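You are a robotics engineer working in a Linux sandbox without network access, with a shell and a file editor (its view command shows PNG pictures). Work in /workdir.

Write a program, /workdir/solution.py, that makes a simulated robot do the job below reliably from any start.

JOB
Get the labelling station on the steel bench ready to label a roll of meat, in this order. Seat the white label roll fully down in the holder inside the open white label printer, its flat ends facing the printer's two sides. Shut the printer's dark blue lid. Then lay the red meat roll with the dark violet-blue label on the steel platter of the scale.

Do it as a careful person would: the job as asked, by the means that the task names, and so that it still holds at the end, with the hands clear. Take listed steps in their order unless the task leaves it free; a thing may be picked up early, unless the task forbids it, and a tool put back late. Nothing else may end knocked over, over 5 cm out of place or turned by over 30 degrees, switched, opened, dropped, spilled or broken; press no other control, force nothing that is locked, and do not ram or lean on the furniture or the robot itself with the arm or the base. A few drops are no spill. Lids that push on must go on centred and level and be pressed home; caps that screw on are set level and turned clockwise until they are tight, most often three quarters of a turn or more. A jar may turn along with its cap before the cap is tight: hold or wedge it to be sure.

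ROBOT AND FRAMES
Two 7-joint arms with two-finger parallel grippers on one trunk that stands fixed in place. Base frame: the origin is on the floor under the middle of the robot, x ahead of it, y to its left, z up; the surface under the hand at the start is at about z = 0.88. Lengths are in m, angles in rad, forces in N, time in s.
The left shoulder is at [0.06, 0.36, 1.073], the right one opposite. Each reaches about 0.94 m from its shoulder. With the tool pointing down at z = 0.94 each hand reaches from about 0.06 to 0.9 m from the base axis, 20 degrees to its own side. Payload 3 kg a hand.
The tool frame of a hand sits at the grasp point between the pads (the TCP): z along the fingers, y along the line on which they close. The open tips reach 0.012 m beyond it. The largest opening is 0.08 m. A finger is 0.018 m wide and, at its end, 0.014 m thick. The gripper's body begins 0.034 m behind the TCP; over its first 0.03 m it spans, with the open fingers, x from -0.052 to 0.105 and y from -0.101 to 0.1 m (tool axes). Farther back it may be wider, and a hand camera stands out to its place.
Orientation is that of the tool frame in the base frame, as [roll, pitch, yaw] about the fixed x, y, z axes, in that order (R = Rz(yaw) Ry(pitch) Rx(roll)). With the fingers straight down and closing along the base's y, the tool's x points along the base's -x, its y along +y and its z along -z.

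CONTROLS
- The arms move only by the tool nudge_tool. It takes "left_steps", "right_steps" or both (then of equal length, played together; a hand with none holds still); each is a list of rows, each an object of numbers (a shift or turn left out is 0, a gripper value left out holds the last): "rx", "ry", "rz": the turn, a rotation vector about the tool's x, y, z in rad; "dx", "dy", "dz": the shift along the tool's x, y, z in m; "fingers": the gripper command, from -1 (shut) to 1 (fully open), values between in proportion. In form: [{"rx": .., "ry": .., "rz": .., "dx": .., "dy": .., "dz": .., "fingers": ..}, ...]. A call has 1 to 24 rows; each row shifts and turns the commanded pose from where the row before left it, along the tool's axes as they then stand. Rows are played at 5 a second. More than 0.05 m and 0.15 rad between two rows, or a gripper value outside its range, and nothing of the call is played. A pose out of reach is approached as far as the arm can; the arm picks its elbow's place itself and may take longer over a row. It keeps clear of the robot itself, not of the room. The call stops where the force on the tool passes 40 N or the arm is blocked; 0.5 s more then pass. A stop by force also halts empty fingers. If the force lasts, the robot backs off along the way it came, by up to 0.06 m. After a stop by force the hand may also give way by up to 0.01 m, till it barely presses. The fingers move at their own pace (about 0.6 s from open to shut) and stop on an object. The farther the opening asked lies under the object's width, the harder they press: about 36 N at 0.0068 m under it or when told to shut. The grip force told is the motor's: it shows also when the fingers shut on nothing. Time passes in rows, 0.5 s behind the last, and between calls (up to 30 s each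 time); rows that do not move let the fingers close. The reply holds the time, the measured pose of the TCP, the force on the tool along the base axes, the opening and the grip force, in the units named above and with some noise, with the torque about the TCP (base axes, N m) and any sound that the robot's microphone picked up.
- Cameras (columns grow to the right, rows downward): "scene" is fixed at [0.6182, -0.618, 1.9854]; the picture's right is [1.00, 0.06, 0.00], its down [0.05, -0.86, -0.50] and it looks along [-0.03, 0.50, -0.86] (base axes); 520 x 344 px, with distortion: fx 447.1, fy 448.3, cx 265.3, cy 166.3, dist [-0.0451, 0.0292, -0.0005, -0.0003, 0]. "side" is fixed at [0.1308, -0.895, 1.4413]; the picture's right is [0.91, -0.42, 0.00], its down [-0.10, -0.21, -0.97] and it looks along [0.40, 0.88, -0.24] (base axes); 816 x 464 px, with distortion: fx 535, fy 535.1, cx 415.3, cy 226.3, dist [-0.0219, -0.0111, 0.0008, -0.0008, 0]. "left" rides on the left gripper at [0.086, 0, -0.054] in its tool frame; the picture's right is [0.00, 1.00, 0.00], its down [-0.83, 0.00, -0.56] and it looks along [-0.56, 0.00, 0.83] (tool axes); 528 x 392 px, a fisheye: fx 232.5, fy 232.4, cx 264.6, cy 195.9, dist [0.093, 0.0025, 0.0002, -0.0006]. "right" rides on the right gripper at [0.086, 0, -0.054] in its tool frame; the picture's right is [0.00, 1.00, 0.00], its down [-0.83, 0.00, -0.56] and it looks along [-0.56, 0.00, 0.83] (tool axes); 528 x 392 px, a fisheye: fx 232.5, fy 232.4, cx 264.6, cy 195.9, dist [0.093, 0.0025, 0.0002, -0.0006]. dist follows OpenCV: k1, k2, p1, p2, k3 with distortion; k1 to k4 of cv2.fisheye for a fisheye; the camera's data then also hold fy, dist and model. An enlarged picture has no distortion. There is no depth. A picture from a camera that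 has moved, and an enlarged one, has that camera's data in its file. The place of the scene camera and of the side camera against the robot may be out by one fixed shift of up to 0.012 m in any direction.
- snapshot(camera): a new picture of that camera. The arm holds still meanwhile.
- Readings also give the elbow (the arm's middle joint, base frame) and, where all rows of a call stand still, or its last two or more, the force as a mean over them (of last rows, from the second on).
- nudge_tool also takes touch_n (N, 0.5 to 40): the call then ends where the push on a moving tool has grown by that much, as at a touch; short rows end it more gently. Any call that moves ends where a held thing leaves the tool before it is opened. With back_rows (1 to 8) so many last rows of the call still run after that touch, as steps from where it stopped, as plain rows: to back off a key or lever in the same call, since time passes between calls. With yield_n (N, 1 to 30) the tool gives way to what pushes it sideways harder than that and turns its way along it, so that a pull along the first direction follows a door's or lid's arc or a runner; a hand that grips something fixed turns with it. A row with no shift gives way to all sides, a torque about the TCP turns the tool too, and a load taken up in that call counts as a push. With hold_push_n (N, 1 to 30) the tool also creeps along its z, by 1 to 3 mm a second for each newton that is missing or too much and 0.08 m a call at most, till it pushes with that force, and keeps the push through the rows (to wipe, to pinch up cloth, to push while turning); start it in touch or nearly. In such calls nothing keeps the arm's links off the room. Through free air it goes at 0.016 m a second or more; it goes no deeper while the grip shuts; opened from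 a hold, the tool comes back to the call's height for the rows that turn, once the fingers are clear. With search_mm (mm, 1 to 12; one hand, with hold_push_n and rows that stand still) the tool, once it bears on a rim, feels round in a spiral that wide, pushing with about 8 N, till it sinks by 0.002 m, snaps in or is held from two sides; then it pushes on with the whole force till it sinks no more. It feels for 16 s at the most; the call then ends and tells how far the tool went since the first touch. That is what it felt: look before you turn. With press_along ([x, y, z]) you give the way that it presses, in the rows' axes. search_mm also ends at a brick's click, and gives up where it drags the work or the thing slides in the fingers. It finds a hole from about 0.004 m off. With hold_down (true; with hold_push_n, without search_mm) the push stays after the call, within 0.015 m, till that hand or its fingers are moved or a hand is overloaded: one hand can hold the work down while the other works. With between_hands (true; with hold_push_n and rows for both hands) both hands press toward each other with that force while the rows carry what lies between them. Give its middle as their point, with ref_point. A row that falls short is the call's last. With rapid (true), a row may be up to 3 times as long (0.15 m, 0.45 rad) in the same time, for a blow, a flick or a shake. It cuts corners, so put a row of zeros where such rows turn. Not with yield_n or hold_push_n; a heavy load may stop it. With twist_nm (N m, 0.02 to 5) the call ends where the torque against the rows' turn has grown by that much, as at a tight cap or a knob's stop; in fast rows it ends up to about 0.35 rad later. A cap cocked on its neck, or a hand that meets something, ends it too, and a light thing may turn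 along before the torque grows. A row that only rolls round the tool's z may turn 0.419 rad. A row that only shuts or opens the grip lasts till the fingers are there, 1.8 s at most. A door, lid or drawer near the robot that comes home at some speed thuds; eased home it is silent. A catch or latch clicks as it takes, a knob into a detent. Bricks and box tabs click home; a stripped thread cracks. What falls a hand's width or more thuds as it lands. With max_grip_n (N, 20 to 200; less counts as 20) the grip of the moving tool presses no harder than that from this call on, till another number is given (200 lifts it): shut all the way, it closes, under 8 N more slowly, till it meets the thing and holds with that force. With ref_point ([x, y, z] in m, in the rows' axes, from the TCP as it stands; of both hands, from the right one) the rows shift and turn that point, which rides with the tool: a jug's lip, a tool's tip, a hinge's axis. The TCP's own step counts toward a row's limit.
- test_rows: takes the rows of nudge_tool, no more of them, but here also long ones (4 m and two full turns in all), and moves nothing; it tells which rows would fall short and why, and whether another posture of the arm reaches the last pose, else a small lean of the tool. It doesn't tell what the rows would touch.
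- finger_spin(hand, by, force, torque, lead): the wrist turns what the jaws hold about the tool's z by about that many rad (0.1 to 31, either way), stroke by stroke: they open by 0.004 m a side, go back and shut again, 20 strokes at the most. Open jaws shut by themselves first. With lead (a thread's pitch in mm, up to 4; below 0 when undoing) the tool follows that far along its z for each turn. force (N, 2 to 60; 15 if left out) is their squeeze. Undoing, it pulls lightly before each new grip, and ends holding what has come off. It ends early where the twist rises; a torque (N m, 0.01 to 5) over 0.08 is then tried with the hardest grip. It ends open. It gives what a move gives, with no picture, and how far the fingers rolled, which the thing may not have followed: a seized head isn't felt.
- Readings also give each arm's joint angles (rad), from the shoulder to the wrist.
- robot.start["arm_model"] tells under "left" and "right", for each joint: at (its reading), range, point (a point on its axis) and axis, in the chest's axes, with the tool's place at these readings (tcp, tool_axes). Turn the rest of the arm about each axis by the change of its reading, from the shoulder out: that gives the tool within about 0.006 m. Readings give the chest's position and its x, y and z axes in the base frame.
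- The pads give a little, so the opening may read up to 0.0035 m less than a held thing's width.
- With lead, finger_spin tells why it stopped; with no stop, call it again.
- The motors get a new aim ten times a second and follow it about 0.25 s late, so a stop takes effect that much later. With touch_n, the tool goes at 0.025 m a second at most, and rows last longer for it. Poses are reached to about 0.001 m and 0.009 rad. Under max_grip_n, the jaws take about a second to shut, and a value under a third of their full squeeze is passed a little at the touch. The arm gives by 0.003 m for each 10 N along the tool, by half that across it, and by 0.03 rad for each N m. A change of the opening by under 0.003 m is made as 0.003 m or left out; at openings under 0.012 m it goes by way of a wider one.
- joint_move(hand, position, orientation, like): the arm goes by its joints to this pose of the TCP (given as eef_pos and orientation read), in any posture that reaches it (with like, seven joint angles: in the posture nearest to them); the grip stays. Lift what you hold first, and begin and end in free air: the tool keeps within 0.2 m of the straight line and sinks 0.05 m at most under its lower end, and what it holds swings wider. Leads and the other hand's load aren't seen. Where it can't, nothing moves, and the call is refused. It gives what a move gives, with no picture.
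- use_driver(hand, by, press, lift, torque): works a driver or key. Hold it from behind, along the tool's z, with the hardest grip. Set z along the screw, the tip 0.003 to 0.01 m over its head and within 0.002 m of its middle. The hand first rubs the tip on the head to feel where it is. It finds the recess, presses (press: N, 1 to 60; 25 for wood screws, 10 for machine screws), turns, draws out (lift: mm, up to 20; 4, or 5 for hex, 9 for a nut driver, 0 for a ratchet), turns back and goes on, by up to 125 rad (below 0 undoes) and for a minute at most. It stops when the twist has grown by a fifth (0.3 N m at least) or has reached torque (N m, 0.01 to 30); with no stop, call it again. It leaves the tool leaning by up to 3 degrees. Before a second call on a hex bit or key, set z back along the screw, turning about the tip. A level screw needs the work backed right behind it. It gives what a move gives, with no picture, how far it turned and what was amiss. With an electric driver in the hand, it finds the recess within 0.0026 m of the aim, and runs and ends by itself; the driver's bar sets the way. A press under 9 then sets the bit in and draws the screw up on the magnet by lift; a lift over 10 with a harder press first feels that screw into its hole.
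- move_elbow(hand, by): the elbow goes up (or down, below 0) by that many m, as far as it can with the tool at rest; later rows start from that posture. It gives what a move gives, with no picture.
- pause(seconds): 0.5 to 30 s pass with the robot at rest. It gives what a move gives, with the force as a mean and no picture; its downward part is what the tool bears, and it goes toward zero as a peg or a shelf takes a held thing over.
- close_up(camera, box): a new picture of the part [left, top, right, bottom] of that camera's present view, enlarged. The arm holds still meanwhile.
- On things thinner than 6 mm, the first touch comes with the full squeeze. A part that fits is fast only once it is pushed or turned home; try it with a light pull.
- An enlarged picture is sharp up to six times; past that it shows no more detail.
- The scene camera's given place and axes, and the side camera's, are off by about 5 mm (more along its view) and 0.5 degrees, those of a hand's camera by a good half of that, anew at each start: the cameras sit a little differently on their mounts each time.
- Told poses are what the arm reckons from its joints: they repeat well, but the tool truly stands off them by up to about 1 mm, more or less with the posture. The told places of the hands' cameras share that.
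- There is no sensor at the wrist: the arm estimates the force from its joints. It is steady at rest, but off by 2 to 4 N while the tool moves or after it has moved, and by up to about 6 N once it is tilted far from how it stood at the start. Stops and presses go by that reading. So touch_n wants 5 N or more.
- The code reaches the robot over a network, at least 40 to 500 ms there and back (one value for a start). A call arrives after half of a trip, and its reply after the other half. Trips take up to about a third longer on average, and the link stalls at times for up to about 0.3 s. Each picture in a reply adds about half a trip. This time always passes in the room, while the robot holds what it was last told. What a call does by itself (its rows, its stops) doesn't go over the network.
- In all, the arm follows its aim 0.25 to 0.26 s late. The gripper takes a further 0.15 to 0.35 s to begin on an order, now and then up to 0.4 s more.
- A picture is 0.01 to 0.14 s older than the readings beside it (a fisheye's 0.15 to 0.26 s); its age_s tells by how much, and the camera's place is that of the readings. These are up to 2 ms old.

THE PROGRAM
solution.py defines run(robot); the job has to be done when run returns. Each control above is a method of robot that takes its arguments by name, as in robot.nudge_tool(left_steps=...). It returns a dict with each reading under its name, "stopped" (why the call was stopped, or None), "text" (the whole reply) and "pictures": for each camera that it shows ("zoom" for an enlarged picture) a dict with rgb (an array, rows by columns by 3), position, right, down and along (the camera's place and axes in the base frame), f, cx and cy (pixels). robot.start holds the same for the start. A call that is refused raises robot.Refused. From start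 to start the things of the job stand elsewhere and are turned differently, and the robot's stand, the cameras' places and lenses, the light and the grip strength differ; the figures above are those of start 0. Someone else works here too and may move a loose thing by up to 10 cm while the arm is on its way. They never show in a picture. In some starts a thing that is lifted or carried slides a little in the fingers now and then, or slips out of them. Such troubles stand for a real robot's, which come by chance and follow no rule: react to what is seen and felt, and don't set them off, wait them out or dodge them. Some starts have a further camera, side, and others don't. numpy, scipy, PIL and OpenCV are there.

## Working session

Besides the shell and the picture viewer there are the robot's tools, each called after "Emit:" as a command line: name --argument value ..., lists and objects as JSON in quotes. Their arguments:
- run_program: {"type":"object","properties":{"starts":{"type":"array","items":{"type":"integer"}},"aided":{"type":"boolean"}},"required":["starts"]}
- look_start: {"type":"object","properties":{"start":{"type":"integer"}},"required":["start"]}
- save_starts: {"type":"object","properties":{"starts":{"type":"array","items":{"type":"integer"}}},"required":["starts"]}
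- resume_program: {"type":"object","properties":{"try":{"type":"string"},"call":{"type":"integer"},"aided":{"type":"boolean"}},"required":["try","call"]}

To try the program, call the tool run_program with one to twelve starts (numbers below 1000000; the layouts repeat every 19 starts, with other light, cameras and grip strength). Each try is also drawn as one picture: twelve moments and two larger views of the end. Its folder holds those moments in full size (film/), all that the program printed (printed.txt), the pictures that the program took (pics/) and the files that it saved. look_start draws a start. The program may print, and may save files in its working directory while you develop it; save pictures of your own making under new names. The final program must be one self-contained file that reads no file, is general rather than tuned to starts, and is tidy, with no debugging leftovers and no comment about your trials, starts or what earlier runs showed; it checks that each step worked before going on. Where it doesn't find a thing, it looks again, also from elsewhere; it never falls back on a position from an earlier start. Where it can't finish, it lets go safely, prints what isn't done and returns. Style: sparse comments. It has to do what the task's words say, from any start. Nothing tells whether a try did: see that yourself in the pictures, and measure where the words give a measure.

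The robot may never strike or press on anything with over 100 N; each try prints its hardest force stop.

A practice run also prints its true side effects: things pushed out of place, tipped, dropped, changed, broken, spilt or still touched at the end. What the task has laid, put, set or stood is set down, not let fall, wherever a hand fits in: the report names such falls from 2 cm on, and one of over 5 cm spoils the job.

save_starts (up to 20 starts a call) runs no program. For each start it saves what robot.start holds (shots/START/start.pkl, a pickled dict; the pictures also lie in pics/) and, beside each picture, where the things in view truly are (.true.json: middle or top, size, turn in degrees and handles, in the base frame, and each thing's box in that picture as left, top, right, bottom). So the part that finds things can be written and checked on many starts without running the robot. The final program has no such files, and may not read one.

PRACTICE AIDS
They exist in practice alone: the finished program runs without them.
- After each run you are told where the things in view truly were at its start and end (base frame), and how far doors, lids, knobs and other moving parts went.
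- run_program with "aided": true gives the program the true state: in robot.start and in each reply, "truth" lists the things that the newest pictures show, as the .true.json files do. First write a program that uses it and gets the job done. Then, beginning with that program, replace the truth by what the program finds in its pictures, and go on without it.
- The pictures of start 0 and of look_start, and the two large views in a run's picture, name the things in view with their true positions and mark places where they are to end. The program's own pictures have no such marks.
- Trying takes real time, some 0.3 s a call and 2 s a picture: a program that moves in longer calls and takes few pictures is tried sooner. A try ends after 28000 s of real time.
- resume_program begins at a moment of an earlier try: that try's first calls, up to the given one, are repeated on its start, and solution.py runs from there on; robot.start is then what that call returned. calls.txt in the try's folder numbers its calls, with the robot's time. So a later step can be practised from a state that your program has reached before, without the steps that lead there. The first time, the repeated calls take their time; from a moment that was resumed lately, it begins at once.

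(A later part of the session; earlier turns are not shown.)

```bash
cd /workdir; mkdir -p dev; cat > dev/common.py <<'EOF'
import pickle, json, glob, os, numpy as np, cv2
def load(s):
    d=pickle.load(open(f'/workdir/shots/{s}/start.pkl','rb'))
    T={}
    for f in glob.glob(f'/workdir/shots/{s}/pics/*.true.json'):
        for t in json.load(open(f))['things']: T[t['name']]=t
    return d,T
EOF
python3 -c "
import sys; sys.path.insert(0,'dev')
from common import *
for s in range(19):
    d,T=load(s)
    print('==',s,list(d['pictures']),d['left_eef_pos'],d['right_eef_pos'],d['chest position'], d['pictures']['scene']['position'], d['pictures']['scene']['rgb'].shape, d['pictures']['left']['rgb'].shape, d['pictures']['left']['model'])
    for n,t in T.items():
        print('   ',n,{k:v for k,v in t.items() if k not in('name','box','moves')})
"
```

```text
== 0 ['scene', 'right', 'left', 'side'] [0.4072, 0.0529, 1.3708] [0.4152, -0.3584, 1.4348] [0.0, -0.0, 1.073] [ 0.6182 -0.618   1.9854] (344, 520, 3) (392, 528, 3) fisheye
    label roll {'centre': [0.401, -0.099, 0.923], 'size': [0.062, 0.085, 0.085], 'yaw': 84.0, 'tilt': 0, 'foot_top_z': [0.88, 0.965]}
    label bay {'top': [0.517, -0.328, 0.911], 'size': [0.068, 0.096], 'yaw': -110.0}
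    printer lid {'centre': [0.645, -0.375, 1.131], 'handles': [[0.68, -0.387, 1.26]], 'axis': [0.34, 0.94, 0.0], 'pivot': [0.614, -0.364, 1.007], 'now': 105.0, 'shut_open': [0.0, 105.0]}
    one-pound ground sirloin roll {'centre': [0.265, 0.261, 0.911], 'size': [0.166, 0.063, 0.062], 'yaw': -73.0, 'tilt': 0, 'foot_top_z': [0.88, 0.941]}
    scale platter {'top': [0.766, 0.021, 0.98], 'size': [0.33, 0.28], 'yaw': -90.0}
    lid spring pin {'centre': [0.411, -0.338, 1.001], 'axis': [0.0, 0.0, 1.0], 'now': 0.007, 'shut_open': [-0.001, 0.007]}
    lid release {'centre': [0.379, -0.359, 0.997], 'handles': [[0.374, -0.374, 0.996]], 'axis': [0.94, -0.34, 0.0], 'pivot': [0.382, -0.352, 0.964], 'now': -0.0, 'shut_open': [0.0, 14.0]}
== 1 ['scene', 'right', 'left', 'side'] [0.4734, 0.1055, 1.371] [0.3365, -0.2357, 1.4671] [0.0001, 0.0, 1.0729] [ 0.5957 -0.5605  1.9269] (344, 520, 3) (392, 528, 3) fisheye
    label roll {'centre': [0.299, -0.142, 0.923], 'size': [0.062, 0.085, 0.085], 'yaw': 165.0, 'tilt': 0, 'foot_top_z': [0.88, 0.965]}
    label bay {'top': [0.567, -0.178, 0.911], 'size': [0.068, 0.096], 'yaw': -110.0}
    printer lid {'centre': [0.695, -0.225, 1.131], 'handles': [[0.73, -0.237, 1.26]], 'axis': [0.34, 0.94, 0.0], 'pivot': [0.664, -0.214, 1.007], 'now': 105.0, 'shut_open': [0.0, 105.0]}
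    one-pound ground sirloin roll {'centre': [0.389, 0.263, 0.911], 'size': [0.166, 0.063, 0.062], 'yaw': -176.0, 'tilt': 0, 'foot_top_z': [0.88, 0.941]}
    scale platter {'top': [0.816, 0.171, 0.98], 'size': [0.33, 0.28], 'yaw': -90.0}
== 2 ['scene', 'right', 'left', 'side'] [0.3149, 0.117, 1.4593] [0.2894, -0.1716, 1.4945] [-0.0001, 0.0001, 1.0729] [ 0.5232 -0.4949  1.9449] (344, 520, 3) (392, 528, 3) fisheye
    label roll {'centre': [0.301, -0.014, 0.923], 'size': [0.062, 0.085, 0.085], 'yaw': 126.0, 'tilt': 0, 'foot_top_z': [0.88, 0.965]}
    label bay {'top': [0.567, -0.128, 0.911], 'size': [0.068, 0.096], 'yaw': -110.0}
    printer lid {'centre': [0.695, -0.175, 1.131], 'handles': [[0.73, -0.187, 1.26]], 'axis': [0.34, 0.94, 0.0], 'pivot': [0.664, -0.164, 1.007], 'now': 105.0, 'shut_open': [0.0, 105.0]}
    one-pound ground sirloin roll {'centre': [0.301, 0.136, 0.911], 'size': [0.166, 0.063, 0.062], 'yaw': 88.0, 'tilt': 0, 'foot_top_z': [0.88, 0.941]}
    scale platter {'top': [0.816, 0.221, 0.98], 'size': [0.33, 0.28], 'yaw': -90.0}
== 3 ['scene', 'right', 'left', 'side'] [0.4512, 0.178, 1.3922] [0.4552, -0.1689, 1.4011] [0.0002, 0.0001, 1.073] [ 0.577  -0.5844  1.834 ] (344, 520, 3) (392, 528, 3) fisheye
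    label roll {'centre': [0.439, 0.074, 0.923], 'size': [0.062, 0.085, 0.085], 'yaw': 31.0, 'tilt': 0, 'foot_top_z': [0.88, 0.965]}
    label bay {'top': [0.567, -0.178, 0.911], 'size': [0.068, 0.096], 'yaw': -110.0}
    printer lid {'centre': [0.695, -0.225, 1.131], 'handles': [[0.73, -0.237, 1.26]], 'axis': [0.34, 0.94, 0.0], 'pivot': [0.664, -0.214, 1.007], 'now': 105.0, 'shut_open': [0.0, 105.0]}
    one-pound ground sirloin roll {'centre': [0.44, 0.392, 0.911], 'size': [0.166, 0.063, 0.062], 'yaw': -75.0, 'tilt': 0, 'foot_top_z': [0.88, 0.941]}
    scale platter {'top': [0.759, 0.164, 0.98], 'size': [0.33, 0.28], 'yaw': 90.0}
    lid release {'centre': [0.429, -0.209, 0.997], 'handles': [[0.424, -0.224, 0.996]], 'axis': [0.94, -0.34, 0.0], 'pivot': [0.432, -0.202, 0.964], 'now': -0.0, 'shut_open': [0.0, 14.0]}
== 4 ['scene', 'right', 'left', 'side'] [0.3933, 0.117, 1.3974] [0.2948, -0.1612, 1.4927] [-0.0, 0.0, 1.073] [ 0.204  -0.6117  1.771 ] (344, 520, 3) (392, 528, 3) fisheye
    label roll {'centre': [0.424, 0.0, 0.923], 'size': [0.062, 0.085, 0.085], 'yaw': 155.0, 'tilt': 0, 'foot_top_z': [0.88, 0.965]}
    label bay {'top': [0.567, -0.228, 0.911], 'size': [0.068, 0.096], 'yaw': -110.0}
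    printer lid {'centre': [0.695, -0.275, 1.131], 'handles': [[0.73, -0.287, 1.26]], 'axis': [0.34, 0.94, 0.0], 'pivot': [0.664, -0.264, 1.007], 'now': 105.0, 'shut_open': [0.0, 105.0]}
    one-pound ground sirloin roll {'centre': [0.388, 0.382, 0.911], 'size': [0.166, 0.063, 0.062], 'yaw': -36.0, 'tilt': 0, 'foot_top_z': [0.88, 0.941]}
    scale platter {'top': [0.816, 0.121, 0.98], 'size': [0.33, 0.28], 'yaw': -90.0}
== 5 ['scene', 'right', 'left', 'side'] [0.3148, 0.1169, 1.4611] [0.5067, -0.1745, 1.3708] [-0.0001, 0.0001, 1.073] [0.8176 0.7489 1.8024] (344, 520, 3) (392, 528, 3) fisheye
    label roll {'centre': [0.434, 0.072, 0.923], 'size': [0.062, 0.085, 0.085], 'yaw': 115.0, 'tilt': 0, 'foot_top_z': [0.88, 0.965]}
    label bay {'top': [0.567, -0.178, 0.911], 'size': [0.068, 0.096], 'yaw': -110.0}
    printer lid {'centre': [0.695, -0.225, 1.131], 'handles': [[0.73, -0.237, 1.26]], 'axis': [0.34, 0.94, 0.0], 'pivot': [0.664, -0.214, 1.007], 'now': 105.0, 'shut_open': [0.0, 105.0]}
    one-pound ground sirloin roll {'centre': [0.332, 0.281, 0.911], 'size': [0.166, 0.063, 0.062], 'yaw': 144.0, 'tilt': 0, 'foot_top_z': [0.88, 0.941]}
    scale platter {'top': [0.816, 0.171, 0.98], 'size': [0.33, 0.28], 'yaw': -90.0}
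    lid spring pin {'centre': [0.461, -0.188, 1.001], 'axis': [0.0, 0.0, 1.0], 'now': 0.007, 'shut_open': [-0.001, 0.007]}
    lid release {'centre': [0.429, -0.209, 0.997], 'handles': [[0.424, -0.224, 0.996]], 'axis': [0.94, -0.34, 0.0], 'pivot': [0.432, -0.202, 0.964], 'now': -0.0, 'shut_open': [0.0, 14.0]}
    label printer {'centre': [0.563, -0.181, 0.94], 'size': [0.14, 0.352, 0.12], 'yaw': -110.0, 'tilt': 0, 'foot_top_z': [0.88, 1.0]}
== 6 ['scene', 'right', 'left', 'side'] [0.4726, 0.1086, 1.3712] [0.4327, -0.2197, 1.4307] [-0.0001, 0.0, 1.0729] [ 0.2947 -0.5519  1.8953] (344, 520, 3) (392, 528, 3) fisheye
    label roll {'centre': [0.359, -0.037, 0.923], 'size': [0.062, 0.085, 0.085], 'yaw': 59.0, 'tilt': 0, 'foot_top_z': [0.88, 0.965]}
    label bay {'top': [0.517, -0.228, 0.911], 'size': [0.068, 0.096], 'yaw': -110.0}
    printer lid {'centre': [0.645, -0.275, 1.131], 'handles': [[0.68, -0.287, 1.26]], 'axis': [0.34, 0.94, 0.0], 'pivot': [0.614, -0.264, 1.007], 'now': 105.0, 'shut_open': [0.0, 105.0]}
    one-pound ground sirloin roll {'centre': [0.357, 0.22, 0.911], 'size': [0.166, 0.063, 0.062], 'yaw': 24.0, 'tilt': 0, 'foot_top_z': [0.88, 0.941]}
    scale platter {'top': [0.767, 0.107, 0.98], 'size': [0.33, 0.28], 'yaw': -95.0}
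    lid spring pin {'centre': [0.411, -0.238, 1.001], 'axis': [0.0, 0.0, 1.0], 'now': 0.007, 'shut_open': [-0.001, 0.007]}
    lid release {'centre': [0.379, -0.259, 0.997], 'handles': [[0.374, -0.274, 0.996]], 'axis': [0.94, -0.34, 0.0], 'pivot': [0.382, -0.252, 0.964], 'now': -0.0, 'shut_open': [0.0, 14.0]}
    tare key {'centre': [0.516, 0.096, 0.931], 'handles': [[0.516, 0.096, 0.933]], 'axis': [0.34, -0.03, -0.94], 'now': -0.0, 'shut_open': [0.0, 0.002]}
    steak key {'centre': [0.521, 0.151, 0.931], 'handles': [[0.52, 0.151, 0.933]], 'axis': [0.34, -0.03, -0.94], 'now': -0.0, 'shut_open': [0.0, 0.002]}
    sale key {'centre': [0.512, 0.042, 0.931], 'handles': [[0.511, 0.042, 0.933]], 'axis': [0.34, -0.03, -0.94], 'now': -0.0, 'shut_open': [0.0, 0.002]}
== 7 ['scene', 'right', 'left', 'side'] [0.3184, 0.105, 1.47] [0.4171, -0.2472, 1.4146] [0.0, -0.0001, 1.0729] [0.2398 0.5741 1.8761] (344, 520, 3) (392, 528, 3) fisheye
    label roll {'centre': [0.42, 0.047, 0.923], 'size': [0.062, 0.085, 0.085], 'yaw': 135.0, 'tilt': 0, 'foot_top_z': [0.88, 0.965]}
    label bay {'top': [0.517, -0.178, 0.911], 'size': [0.068, 0.096], 'yaw': -110.0}
    printer lid {'centre': [0.645, -0.225, 1.131], 'handles': [[0.68, -0.237, 1.26]], 'axis': [0.34, 0.94, 0.0], 'pivot': [0.614, -0.214, 1.007], 'now': 105.0, 'shut_open': [0.0, 105.0]}
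    one-pound ground sirloin roll {'centre': [0.35, 0.234, 0.911], 'size': [0.166, 0.063, 0.062], 'yaw': 21.0, 'tilt': 0, 'foot_top_z': [0.88, 0.941]}
    scale platter {'top': [0.766, 0.171, 0.98], 'size': [0.33, 0.28], 'yaw': -90.0}
    lid spring pin {'centre': [0.411, -0.188, 1.001], 'axis': [0.0, 0.0, 1.0], 'now': 0.007, 'shut_open': [-0.001, 0.007]}
    lid release {'centre': [0.379, -0.209, 0.997], 'handles': [[0.374, -0.224, 0.996]], 'axis': [0.94, -0.34, 0.0], 'pivot': [0.382, -0.202, 0.964], 'now': -0.0, 'shut_open': [0.0, 14.0]}
== 8 ['scene', 'right', 'left', 'side'] [0.3396, 0.2308, 1.459] [0.3794, -0.1566, 1.4308] [-0.0, 0.0001, 1.0729] [0.5885 0.7208 1.9672] (344, 520, 3) (392, 528, 3) fisheye
    label roll {'centre': [0.399, 0.253, 0.923], 'size': [0.062, 0.085, 0.085], 'yaw': 94.0, 'tilt': 0, 'foot_top_z': [0.88, 0.965]}
    label bay {'top': [0.567, -0.178, 0.911], 'size': [0.068, 0.096], 'yaw': -110.0}
    printer lid {'centre': [0.695, -0.225, 1.131], 'handles': [[0.73, -0.237, 1.26]], 'axis': [0.34, 0.94, 0.0], 'pivot': [0.664, -0.214, 1.007], 'now': 105.0, 'shut_open': [0.0, 105.0]}
    one-pound ground sirloin roll {'centre': [0.335, 0.399, 0.911], 'size': [0.166, 0.063, 0.062], 'yaw': -107.0, 'tilt': 0, 'foot_top_z': [0.88, 0.941]}
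    scale platter {'top': [0.816, 0.171, 0.98], 'size': [0.33, 0.28], 'yaw': -90.0}
    lid release {'centre': [0.429, -0.209, 0.997], 'handles': [[0.424, -0.224, 0.996]], 'axis': [0.94, -0.34, 0.0], 'pivot': [0.432, -0.202, 0.964], 'now': -0.0, 'shut_open': [0.0, 14.0]}
== 9 ['scene', 'right', 'left', 'side'] [0.4664, 0.1337, 1.371] [0.4439, -0.1954, 1.4061] [0.0001, -0.0002, 1.0731] [ 0.3002 -0.7717  2.2405] (344, 520, 3) (392, 528, 3) fisheye
    label roll {'centre': [0.316, 0.002, 0.923], 'size': [0.062, 0.085, 0.085], 'yaw': -34.0, 'tilt': 0, 'foot_top_z': [0.88, 0.965]}
    label bay {'top': [0.517, -0.228, 0.911], 'size': [0.068, 0.096], 'yaw': -110.0}
    printer lid {'centre': [0.645, -0.275, 1.131], 'handles': [[0.68, -0.287, 1.26]], 'axis': [0.34, 0.94, 0.0], 'pivot': [0.614, -0.264, 1.007], 'now': 105.0, 'shut_open': [0.0, 105.0]}
    one-pound ground sirloin roll {'centre': [0.27, 0.283, 0.911], 'size': [0.166, 0.063, 0.062], 'yaw': 123.0, 'tilt': 0, 'foot_top_z': [0.88, 0.941]}
    scale platter {'top': [0.869, 0.136, 0.98], 'size': [0.33, 0.28], 'yaw': -83.0}
    lid spring pin {'centre': [0.411, -0.238, 1.001], 'axis': [0.0, 0.0, 1.0], 'now': 0.007, 'shut_open': [-0.001, 0.007]}
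    lid release {'centre': [0.379, -0.259, 0.997], 'handles': [[0.374, -0.274, 0.996]], 'axis': [0.94, -0.34, 0.0], 'pivot': [0.382, -0.252, 0.964], 'now': -0.0, 'shut_open': [0.0, 14.0]}
== 10 ['scene', 'right', 'left', 'side'] [0.3221, 0.0968, 1.4375] [0.3847, -0.1427, 1.4129] [-0.0001, 0.0002, 1.0729] [ 0.5612 -0.6155  1.8034] (344, 520, 3) (392, 528, 3) fisheye
    label roll {'centre': [0.518, 0.031, 0.923], 'size': [0.062, 0.085, 0.085], 'yaw': -3.0, 'tilt': 0, 'foot_top_z': [0.88, 0.965]}
    label bay {'top': [0.617, -0.178, 0.911], 'size': [0.068, 0.096], 'yaw': -110.0}
    printer lid {'centre': [0.745, -0.225, 1.131], 'handles': [[0.78, -0.237, 1.26]], 'axis': [0.34, 0.94, 0.0], 'pivot': [0.714, -0.214, 1.007], 'now': 105.0, 'shut_open': [0.0, 105.0]}
    one-pound ground sirloin roll {'centre': [0.492, 0.252, 0.911], 'size': [0.166, 0.063, 0.062], 'yaw': -70.0, 'tilt': 0, 'foot_top_z': [0.88, 0.941]}
    scale platter {'top': [0.866, 0.171, 0.98], 'size': [0.33, 0.28], 'yaw': -90.0}
    lid release {'centre': [0.479, -0.209, 0.997], 'handles': [[0.474, -0.224, 0.996]], 'axis': [0.94, -0.34, 0.0], 'pivot': [0.482, -0.202, 0.964], 'now': -0.0, 'shut_open': [0.0, 14.0]}
== 11 ['scene', 'right', 'left', 'side'] [0.3127, 0.1221, 1.4648] [0.2859, -0.176, 1.4748] [-0.0, -0.0, 1.073] [ 0.0369 -0.5742  1.6802] (344, 520, 3) (392, 528, 3) fisheye
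    label roll {'centre': [0.379, 0.001, 0.923], 'size': [0.062, 0.085, 0.085], 'yaw': 132.0, 'tilt': 0, 'foot_top_z': [0.88, 0.965]}
    printer lid {'centre': [0.695, -0.275, 1.131], 'handles': [[0.73, -0.287, 1.26]], 'axis': [0.34, 0.94, 0.0], 'pivot': [0.664, -0.264, 1.007], 'now': 105.0, 'shut_open': [0.0, 105.0]}
    one-pound ground sirloin roll {'centre': [0.426, 0.249, 0.911], 'size': [0.166, 0.063, 0.062], 'yaw': -129.0, 'tilt': 0, 'foot_top_z': [0.88, 0.941]}
    scale platter {'top': [0.816, 0.121, 0.98], 'size': [0.33, 0.28], 'yaw': -90.0}
== 12 ['scene', 'right', 'left', 'side'] [0.3854, 0.1423, 1.4113] [0.363, -0.1911, 1.4467] [0.0001, -0.0, 1.0731] [ 0.6925 -0.5155  1.9085] (344, 520, 3) (392, 528, 3) fisheye
    label roll {'centre': [0.395, 0.054, 0.923], 'size': [0.062, 0.085, 0.085], 'yaw': 173.0, 'tilt': 0, 'foot_top_z': [0.88, 0.965]}
    label bay {'top': [0.517, -0.178, 0.911], 'size': [0.068, 0.096], 'yaw': -110.0}
    printer lid {'centre': [0.645, -0.225, 1.131], 'handles': [[0.68, -0.237, 1.26]], 'axis': [0.34, 0.94, 0.0], 'pivot': [0.614, -0.214, 1.007], 'now': 105.0, 'shut_open': [0.0, 105.0]}
    one-pound ground sirloin roll {'centre': [0.317, 0.298, 0.911], 'size': [0.166, 0.063, 0.062], 'yaw': -133.0, 'tilt': 0, 'foot_top_z': [0.88, 0.941]}
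    scale platter {'top': [0.766, 0.171, 0.98], 'size': [0.33, 0.28], 'yaw': -90.0}
== 13 ['scene', 'right', 'left', 'side'] [0.4736, 0.2412, 1.3704] [0.4628, -0.1439, 1.3928] [0.0, 0.0, 1.0731] [0.8818 0.6018 1.9367] (344, 520, 3) (392, 528, 3) fisheye
    label roll {'centre': [0.291, 0.043, 0.923], 'size': [0.062, 0.085, 0.085], 'yaw': 98.0, 'tilt': 0, 'foot_top_z': [0.88, 0.965]}
    label bay {'top': [0.517, -0.178, 0.911], 'size': [0.068, 0.096], 'yaw': -110.0}
    printer lid {'centre': [0.645, -0.225, 1.131], 'handles': [[0.68, -0.237, 1.26]], 'axis': [0.34, 0.94, 0.0], 'pivot': [0.614, -0.214, 1.007], 'now': 105.0, 'shut_open': [0.0, 105.0]}
    one-pound ground sirloin roll {'centre': [0.38, 0.434, 0.911], 'size': [0.166, 0.063, 0.062], 'yaw': -89.0, 'tilt': 0, 'foot_top_z': [0.88, 0.941]}
    scale platter {'top': [0.766, 0.171, 0.98], 'size': [0.33, 0.28], 'yaw': -90.0}
    lid spring pin {'centre': [0.411, -0.188, 1.001], 'axis': [0.0, 0.0, 1.0], 'now': 0.007, 'shut_open': [-0.001, 0.007]}
    lid release {'centre': [0.379, -0.209, 0.997], 'handles': [[0.374, -0.224, 0.996]], 'axis': [0.94, -0.34, 0.0], 'pivot': [0.382, -0.202, 0.964], 'now': -0.0, 'shut_open': [0.0, 14.0]}
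    chuck key {'centre': [0.517, 0.251, 0.931], 'handles': [[0.516, 0.251, 0.933]], 'axis': [0.34, 0.0, -0.94], 'now': -0.0, 'shut_open': [0.0, 0.002]}
    steak key {'centre': [0.517, 0.196, 0.931], 'handles': [[0.516, 0.196, 0.933]], 'axis': [0.34, 0.0, -0.94], 'now': -0.0, 'shut_open': [0.0, 0.002]}
    beef key {'centre': [0.517, 0.306, 0.931], 'handles': [[0.516, 0.306, 0.933]], 'axis': [0.34, 0.0, -0.94], 'now': -0.0, 'shut_open': [0.0, 0.002]}
== 14 ['scene', 'right', 'left', 'side'] [0.4117, 0.2571, 1.4049] [0.3221, -0.0971, 1.439] [0.0001, -0.0, 1.0732] [ 0.5409 -0.5356  1.8999] (344, 520, 3) (392, 528, 3) fisheye
    label roll {'centre': [0.337, 0.11, 0.923], 'size': [0.062, 0.085, 0.085], 'yaw': -118.0, 'tilt': 0, 'foot_top_z': [0.88, 0.965]}
    label bay {'top': [0.567, -0.128, 0.911], 'size': [0.068, 0.096], 'yaw': -110.0}
    printer lid {'centre': [0.695, -0.175, 1.131], 'handles': [[0.73, -0.187, 1.26]], 'axis': [0.34, 0.94, 0.0], 'pivot': [0.664, -0.164, 1.007], 'now': 105.0, 'shut_open': [0.0, 105.0]}
    one-pound ground sirloin roll {'centre': [0.371, 0.275, 0.911], 'size': [0.166, 0.063, 0.062], 'yaw': -92.0, 'tilt': 0, 'foot_top_z': [0.88, 0.941]}
    scale platter {'top': [0.812, 0.211, 0.98], 'size': [0.33, 0.28], 'yaw': -91.0}
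== 15 ['scene', 'right', 'left', 'side'] [0.3181, 0.1079, 1.4597] [0.3599, -0.1974, 1.4645] [0.0, 0.0001, 1.0727] [ 0.5841 -0.5164  1.8935] (344, 520, 3) (392, 528, 3) fisheye
    label roll {'centre': [0.434, 0.003, 0.923], 'size': [0.062, 0.085, 0.085], 'yaw': 174.0, 'tilt': 0, 'foot_top_z': [0.88, 0.965]}
    label bay {'top': [0.567, -0.178, 0.911], 'size': [0.068, 0.096], 'yaw': -110.0}
    printer lid {'centre': [0.695, -0.225, 1.131], 'handles': [[0.73, -0.237, 1.26]], 'axis': [0.34, 0.94, 0.0], 'pivot': [0.664, -0.214, 1.007], 'now': 105.0, 'shut_open': [0.0, 105.0]}
    one-pound ground sirloin roll {'centre': [0.424, 0.326, 0.911], 'size': [0.166, 0.063, 0.062], 'yaw': -40.0, 'tilt': 0, 'foot_top_z': [0.88, 0.941]}
    scale platter {'top': [0.816, 0.171, 0.98], 'size': [0.33, 0.28], 'yaw': -90.0}
== 16 ['scene', 'right', 'left', 'side'] [0.4402, 0.2038, 1.418] [0.4588, -0.1596, 1.3707] [-0.0, 0.0002, 1.073] [0.9145 0.4208 1.9674] (344, 520, 3) (392, 528, 3) fisheye
    label roll {'centre': [0.276, 0.122, 0.923], 'size': [0.062, 0.085, 0.085], 'yaw': 97.0, 'tilt': 0, 'foot_top_z': [0.88, 0.965]}
    label bay {'top': [0.517, -0.178, 0.911], 'size': [0.068, 0.096], 'yaw': -110.0}
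    printer lid {'centre': [0.645, -0.225, 1.131], 'handles': [[0.68, -0.237, 1.26]], 'axis': [0.34, 0.94, 0.0], 'pivot': [0.614, -0.214, 1.007], 'now': 105.0, 'shut_open': [0.0, 105.0]}
    one-pound ground sirloin roll {'centre': [0.28, 0.352, 0.911], 'size': [0.166, 0.063, 0.062], 'yaw': 96.0, 'tilt': 0, 'foot_top_z': [0.88, 0.941]}
    scale platter {'top': [0.766, 0.171, 0.98], 'size': [0.33, 0.28], 'yaw': -90.0}
    lid release {'centre': [0.379, -0.209, 0.997], 'handles': [[0.374, -0.224, 0.996]], 'axis': [0.94, -0.34, 0.0], 'pivot': [0.382, -0.202, 0.964], 'now': -0.0, 'shut_open': [0.0, 14.0]}
    label printer {'centre': [0.513, -0.181, 0.94], 'size': [0.14, 0.352, 0.12], 'yaw': -110.0, 'tilt': 0, 'foot_top_z': [0.88, 1.0]}
== 17 ['scene', 'right', 'left', 'side'] [0.4037, 0.0739, 1.3707] [0.4247, -0.2355, 1.4179] [0.0, 0.0002, 1.0729] [0.9537 0.903  2.0608] (344, 520, 3) (392, 528, 3) fisheye
    label roll {'centre': [0.35, -0.058, 0.923], 'size': [0.062, 0.085, 0.085], 'yaw': 135.0, 'tilt': 0, 'foot_top_z': [0.88, 0.965]}
    label bay {'top': [0.617, -0.228, 0.911], 'size': [0.068, 0.096], 'yaw': -110.0}
    printer lid {'centre': [0.745, -0.275, 1.131], 'handles': [[0.78, -0.287, 1.26]], 'axis': [0.34, 0.94, 0.0], 'pivot': [0.714, -0.264, 1.007], 'now': 105.0, 'shut_open': [0.0, 105.0]}
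    one-pound ground sirloin roll {'centre': [0.467, 0.273, 0.911], 'size': [0.166, 0.063, 0.062], 'yaw': -176.0, 'tilt': 0, 'foot_top_z': [0.88, 0.941]}
    scale platter {'top': [0.866, 0.121, 0.98], 'size': [0.33, 0.28], 'yaw': -90.0}
    lid release {'centre': [0.479, -0.259, 0.997], 'handles': [[0.474, -0.274, 0.996]], 'axis': [0.94, -0.34, 0.0], 'pivot': [0.482, -0.252, 0.964], 'now': -0.0, 'shut_open': [0.0, 14.0]}
    lid spring pin {'centre': [0.511, -0.238, 1.001], 'axis': [0.0, 0.0, 1.0], 'now': 0.007, 'shut_open': [-0.001, 0.007]}
== 18 ['scene', 'right', 'left', 'side'] [0.4571, 0.1623, 1.3712] [0.3632, -0.1914, 1.444] [0.0003, 0.0, 1.073] [ 0.8991 -0.5679  1.9125] (344, 520, 3) (392, 528, 3) fisheye
    label roll {'centre': [0.44, 0.066, 0.923], 'size': [0.062, 0.085, 0.085], 'yaw': 80.0, 'tilt': 0, 'foot_top_z': [0.88, 0.965]}
    label bay {'top': [0.567, -0.228, 0.911], 'size': [0.068, 0.096], 'yaw': -110.0}
    printer lid {'centre': [0.695, -0.275, 1.131], 'handles': [[0.73, -0.287, 1.26]], 'axis': [0.34, 0.94, 0.0], 'pivot': [0.664, -0.264, 1.007], 'now': 105.0, 'shut_open': [0.0, 105.0]}
    one-pound ground sirloin roll {'centre': [0.323, 0.258, 0.911], 'size': [0.166, 0.063, 0.062], 'yaw': 142.0, 'tilt': 0, 'foot_top_z': [0.88, 0.941]}
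    scale platter {'top': [0.838, 0.12, 0.98], 'size': [0.33, 0.28], 'yaw': -84.0}
```

```bash
cd /workdir; python3 -c "
import sys; sys.path.insert(0,'dev')
from common import *
for cam in ['scene']:
  for part,rng in enumerate([range(0,9),range(9,19)]):
    ims=[]
    for s in rng:
        d,T=load(s)
        im=d['pictures'][cam]['rgb'][:,:,::-1].copy()
        im=cv2.resize(im,(520,344))
        cv2.putText(im,str(s),(5,25),0,0.8,(0,0,255),2)
        ims.append(im)
    while len(ims)%3: ims.append(ims[0]*0)
    cv2.imwrite(f'dev/m_{cam}{part}.png',np.vstack([np.hstack(ims[i:i+3]) for i in range(0,len(ims),3)]))
"
```

```text
(no output)
```

View /workdir/dev/m_scene0.png

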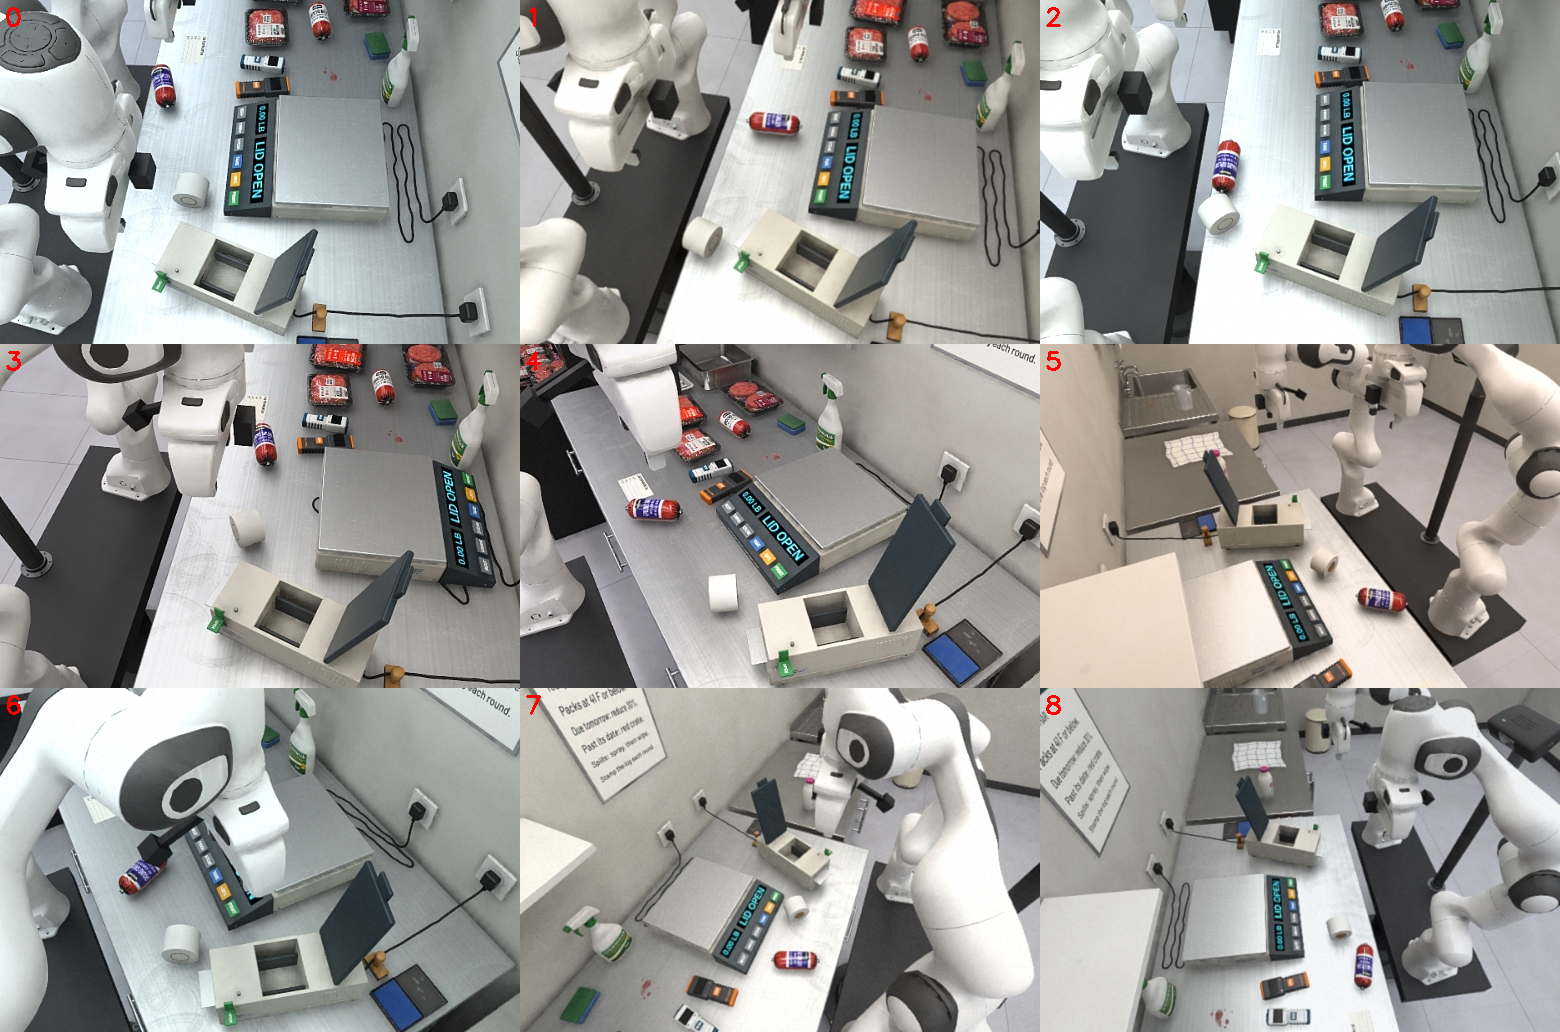

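View /workdir/dev/m_scene1.png

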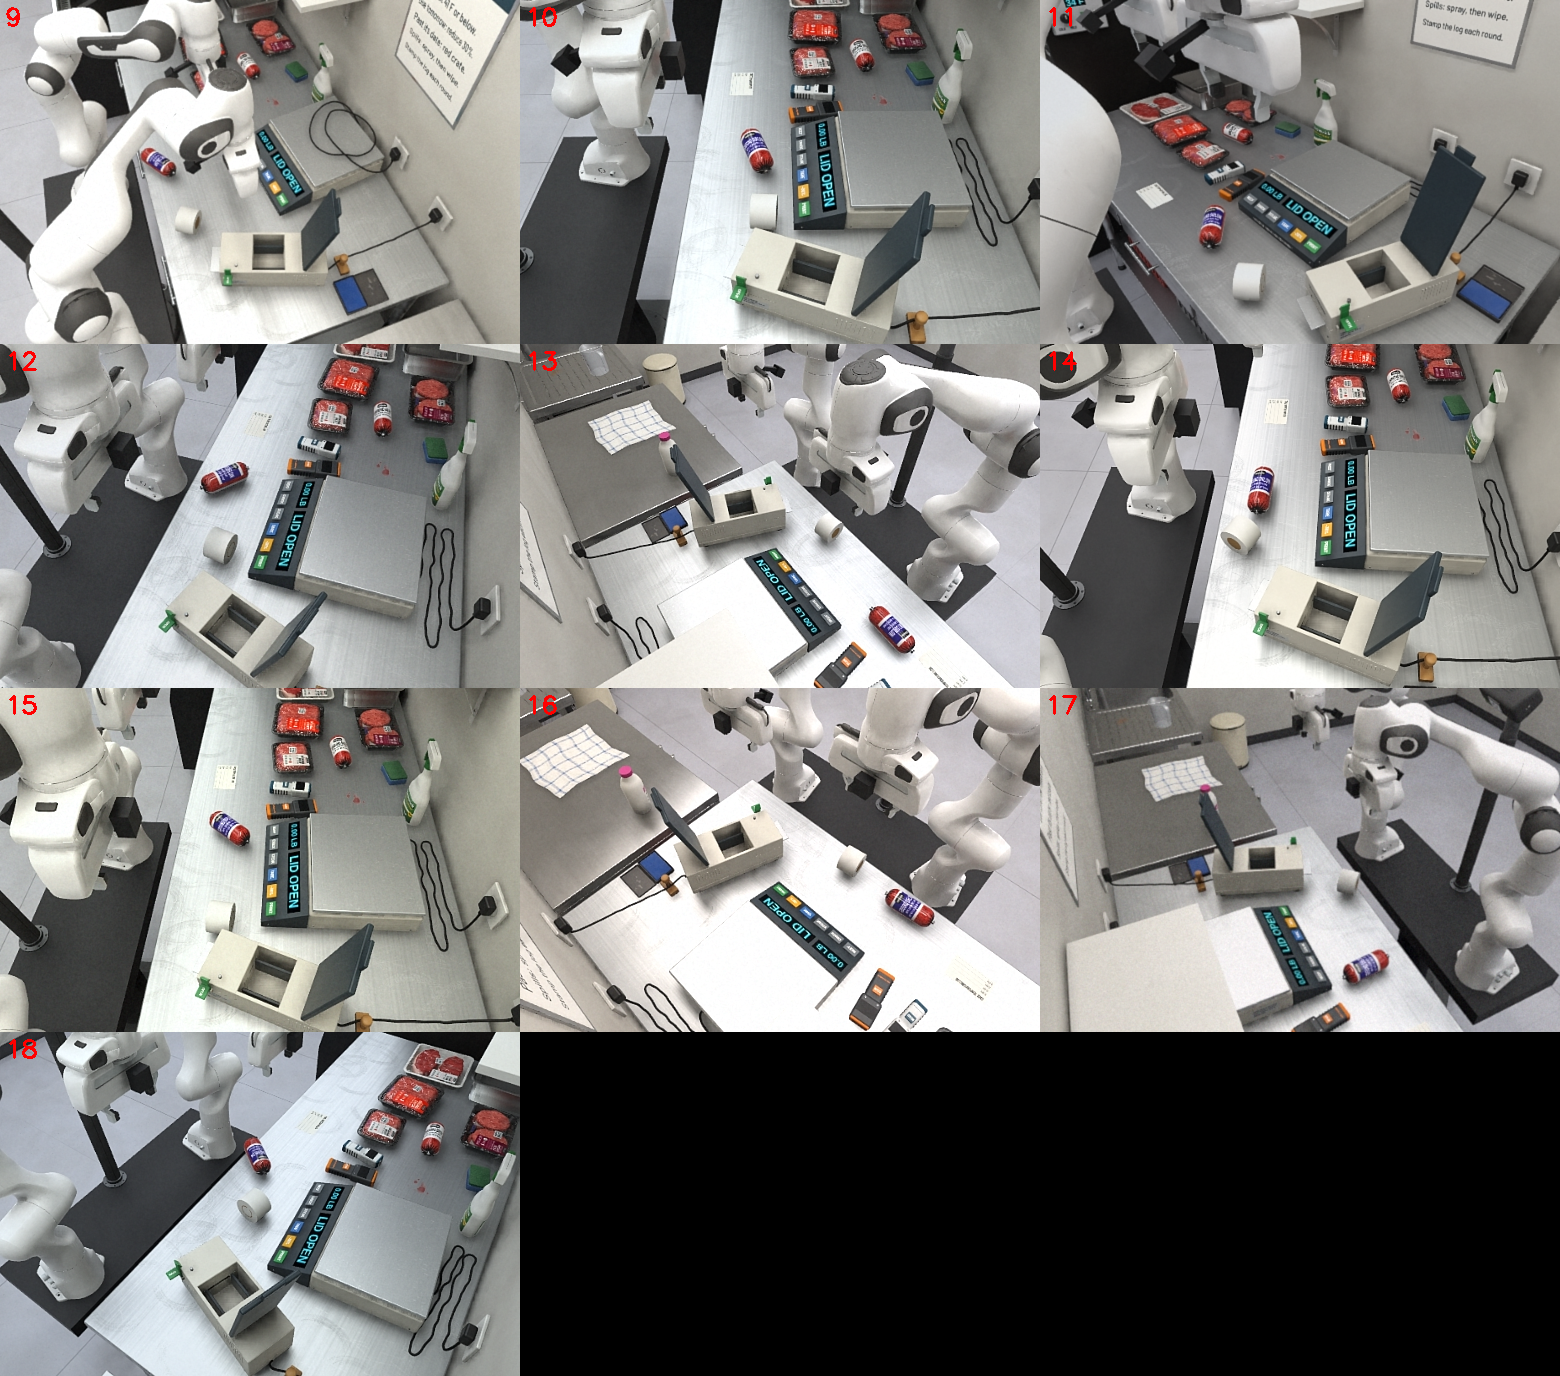

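```bash
cd /workdir; python3 -c "
import sys; sys.path.insert(0,'dev')
from common import *
for cam in ['left','right']:
    ims=[]
    for s in [1,2,3,5,6,8,9,10,17]:
        d,T=load(s)
        im=d['pictures'][cam]['rgb'][:,:,::-1].copy()
        cv2.putText(im,str(s),(5,25),0,0.8,(0,0,255),2)
        ims.append(im)
    while len(ims)%3: ims.append(ims[0]*0)
    cv2.imwrite(f'dev/m_{cam}.png',np.vstack([np.hstack(ims[i:i+3]) for i in range(0,len(ims),3)]))
"
```

```text
(no output)
```

View /workdir/dev/m_right.png

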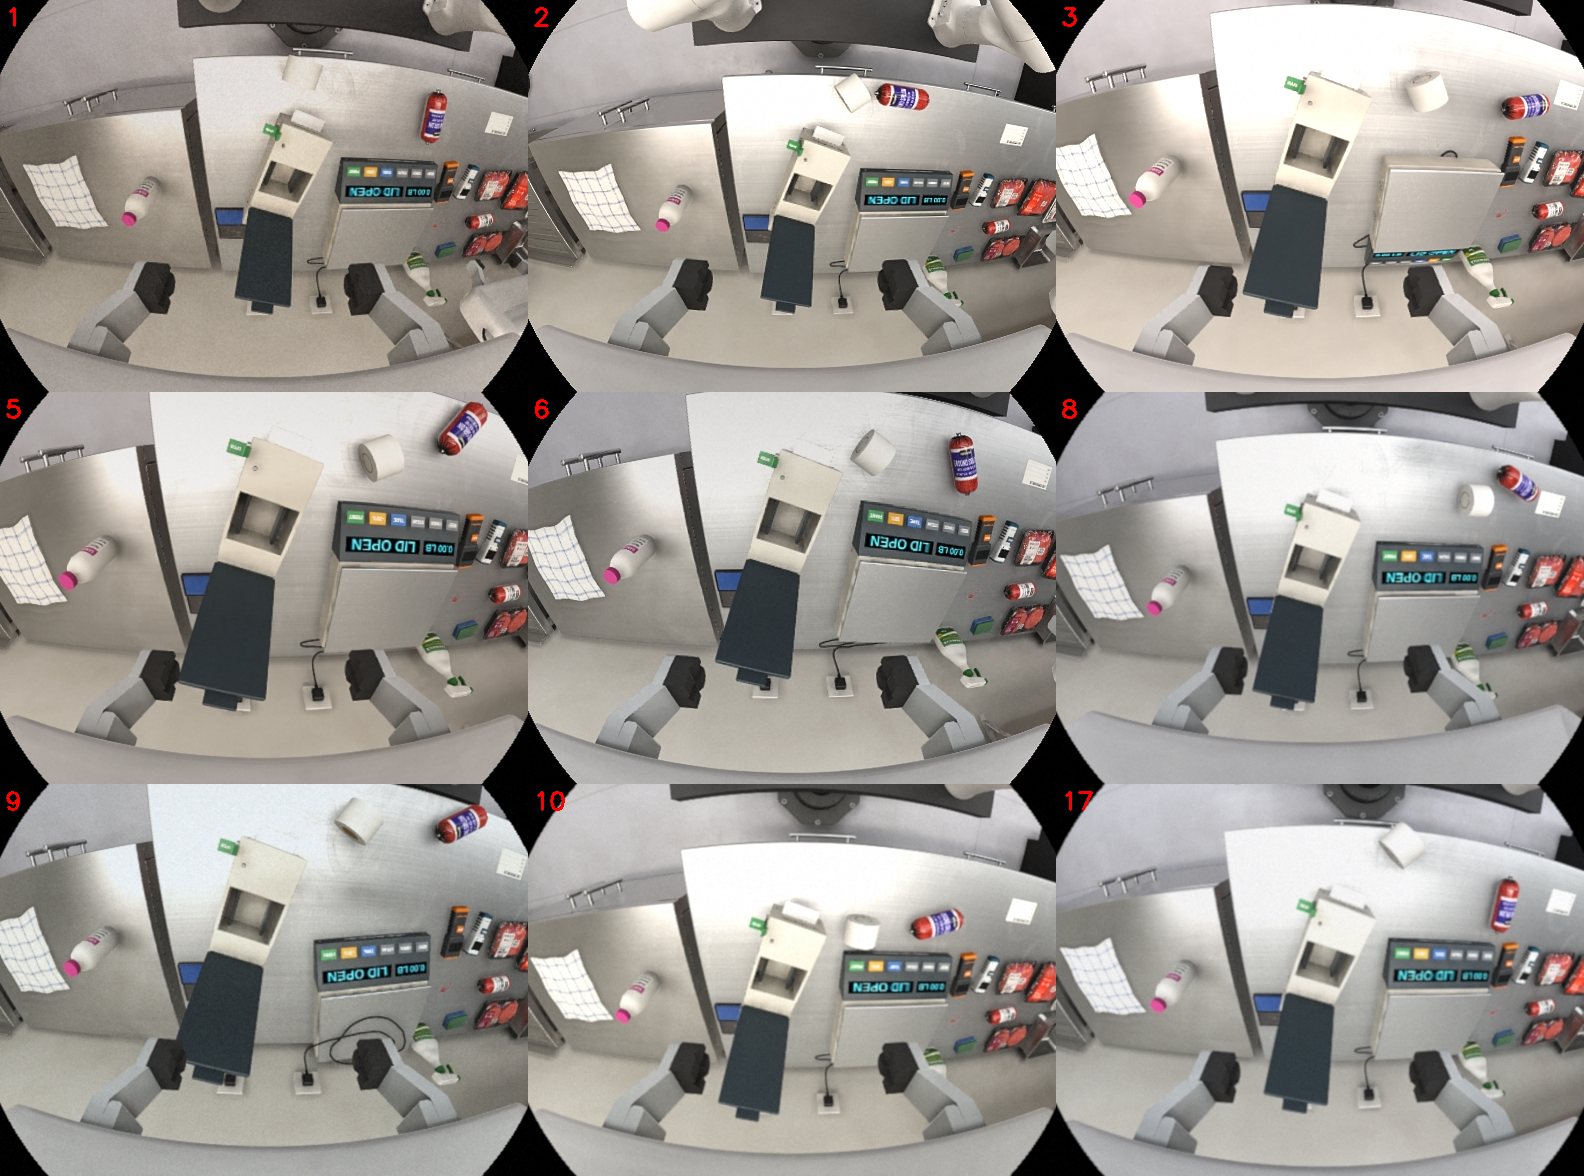

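```bash
cd /workdir; cat > dev/base.py <<'EOF'
import numpy as np, cv2, pickle, time
from scipy.spatial.transform import Rotation as Rot

def down(yaw, pitch=0.0):
    """tool z down, tool -x along yaw; pitch>0 tips the fingers toward -x"""
    return (Rot.from_euler('z', yaw) * Rot.from_euler('y', np.pi - pitch)).as_matrix()

class Arms:
    def __init__(s, robot):
        s.robot = robot; s.r = robot.start; s.log=[]
    def pose(s, h):
        return np.array(s.r[h+'_eef_pos']), Rot.from_euler('xyz', s.r[h+'_orientation']).as_matrix()
    def rows(s, p0, R0, p1, R1, v=0.045, w=0.14):
        rv = Rot.from_matrix(R0.T @ R1).as_rotvec()
        n = max(1, int(np.ceil(max(np.linalg.norm(p1-p0)/v, np.linalg.norm(rv)/w))))
        out=[]
        for i in range(n):
            R = R0 @ Rot.from_rotvec(rv*i/n).as_matrix()
            d = R.T @ (p1-p0)/n
            out.append(dict(dx=float(d[0]),dy=float(d[1]),dz=float(d[2]),rx=float(rv[0]/n),ry=float(rv[1]/n),rz=float(rv[2]/n)))
        return out
    def nudge(s, h, rows, **kw):
        s.r = s.robot.nudge_tool(**{h+'_steps': rows}, **kw)
        return s.r
    def go(s, h, p, R=None, v=0.045, w=0.14, fingers=None, **kw):
        p0,R0 = s.pose(h)
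        if R is None: R=R0
        rows = s.rows(p0,R0,np.array(p,float),R,v,w)
        if fingers is not None: rows[0]['fingers']=fingers
        for i in range(0,len(rows),24):
            s.nudge(h, rows[i:i+24], **kw)
            if s.r['stopped']: break
        p1,R1=s.pose(h)
        print('go',h,np.round(p,4),'err',np.round((p1-p)*1000,1),np.round(Rot.from_matrix(R.T@R1).as_rotvec(),3),'F',s.r[h+'_contact_force'],'w',s.r[h+'_width'],s.r['stopped'],list(s.r.get('pictures',{})), 't',s.r['clock'])
        return s.r
    def snap(s, cam, tag=None):
        r = s.robot.snapshot(camera=cam)
        s.log.append((tag,r)); return r
    def zoom(s, cam, box, tag=None):
        r = s.robot.close_up(camera=cam, box=[int(b) for b in box])
        s.log.append((tag,r)); return r
    def dump(s):
        pickle.dump(s.log, open('log.pkl','wb'))
def truth(r):
    t=r['truth']
    return t
EOF
cat dev/base.py > solution.py; cat >> solution.py <<'EOF'

def run(robot):
    A=Arms(robot)
    print(type(robot.start['truth']), str(robot.start['truth'])[:600])
    bay=np.array([0.517,-0.328,1.0]); yaw=np.radians(-20)
    b=np.array([np.cos(yaw),np.sin(yaw),0]); l=np.array([-np.sin(yaw),np.cos(yaw),0])
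    r=A.go('right', bay+[0,0,0.15]-0.03*b, down(yaw))
    print(r['text']); print(r.keys())
    r=A.snap('right','a'); print(r['text']); print(r.keys())
    r=A.zoom('right',[164,40,364,240],'az'); print(r['text']); print({k:(v if k!='rgb' else v.shape) for k,v in r['pictures']['zoom'].items()})
    r=A.go('right', bay+[0,0,0.05]-0.0*b, down(yaw))
    A.snap('right','b')
    r=A.zoom('scene',[140,210,330,340],'sz'); print({k:(v if k!='rgb' else v.shape) for k,v in r['pictures']['zoom'].items()})
    r=A.zoom('side',[380,330,660,464],'sz2')
    A.go('right', bay+[0,0,0.15]-0.05*b, down(yaw))
    A.go('right', bay+[0,0,0.15]-0.08*b-0.1*l, down(yaw+1.2))
    A.snap('right','c')
    A.go('left', [0.40,-0.05,1.10], down(0))
    A.snap('left','d')
    A.snap('side','e')
    A.dump()
EOF
```

```text
(no output)
```

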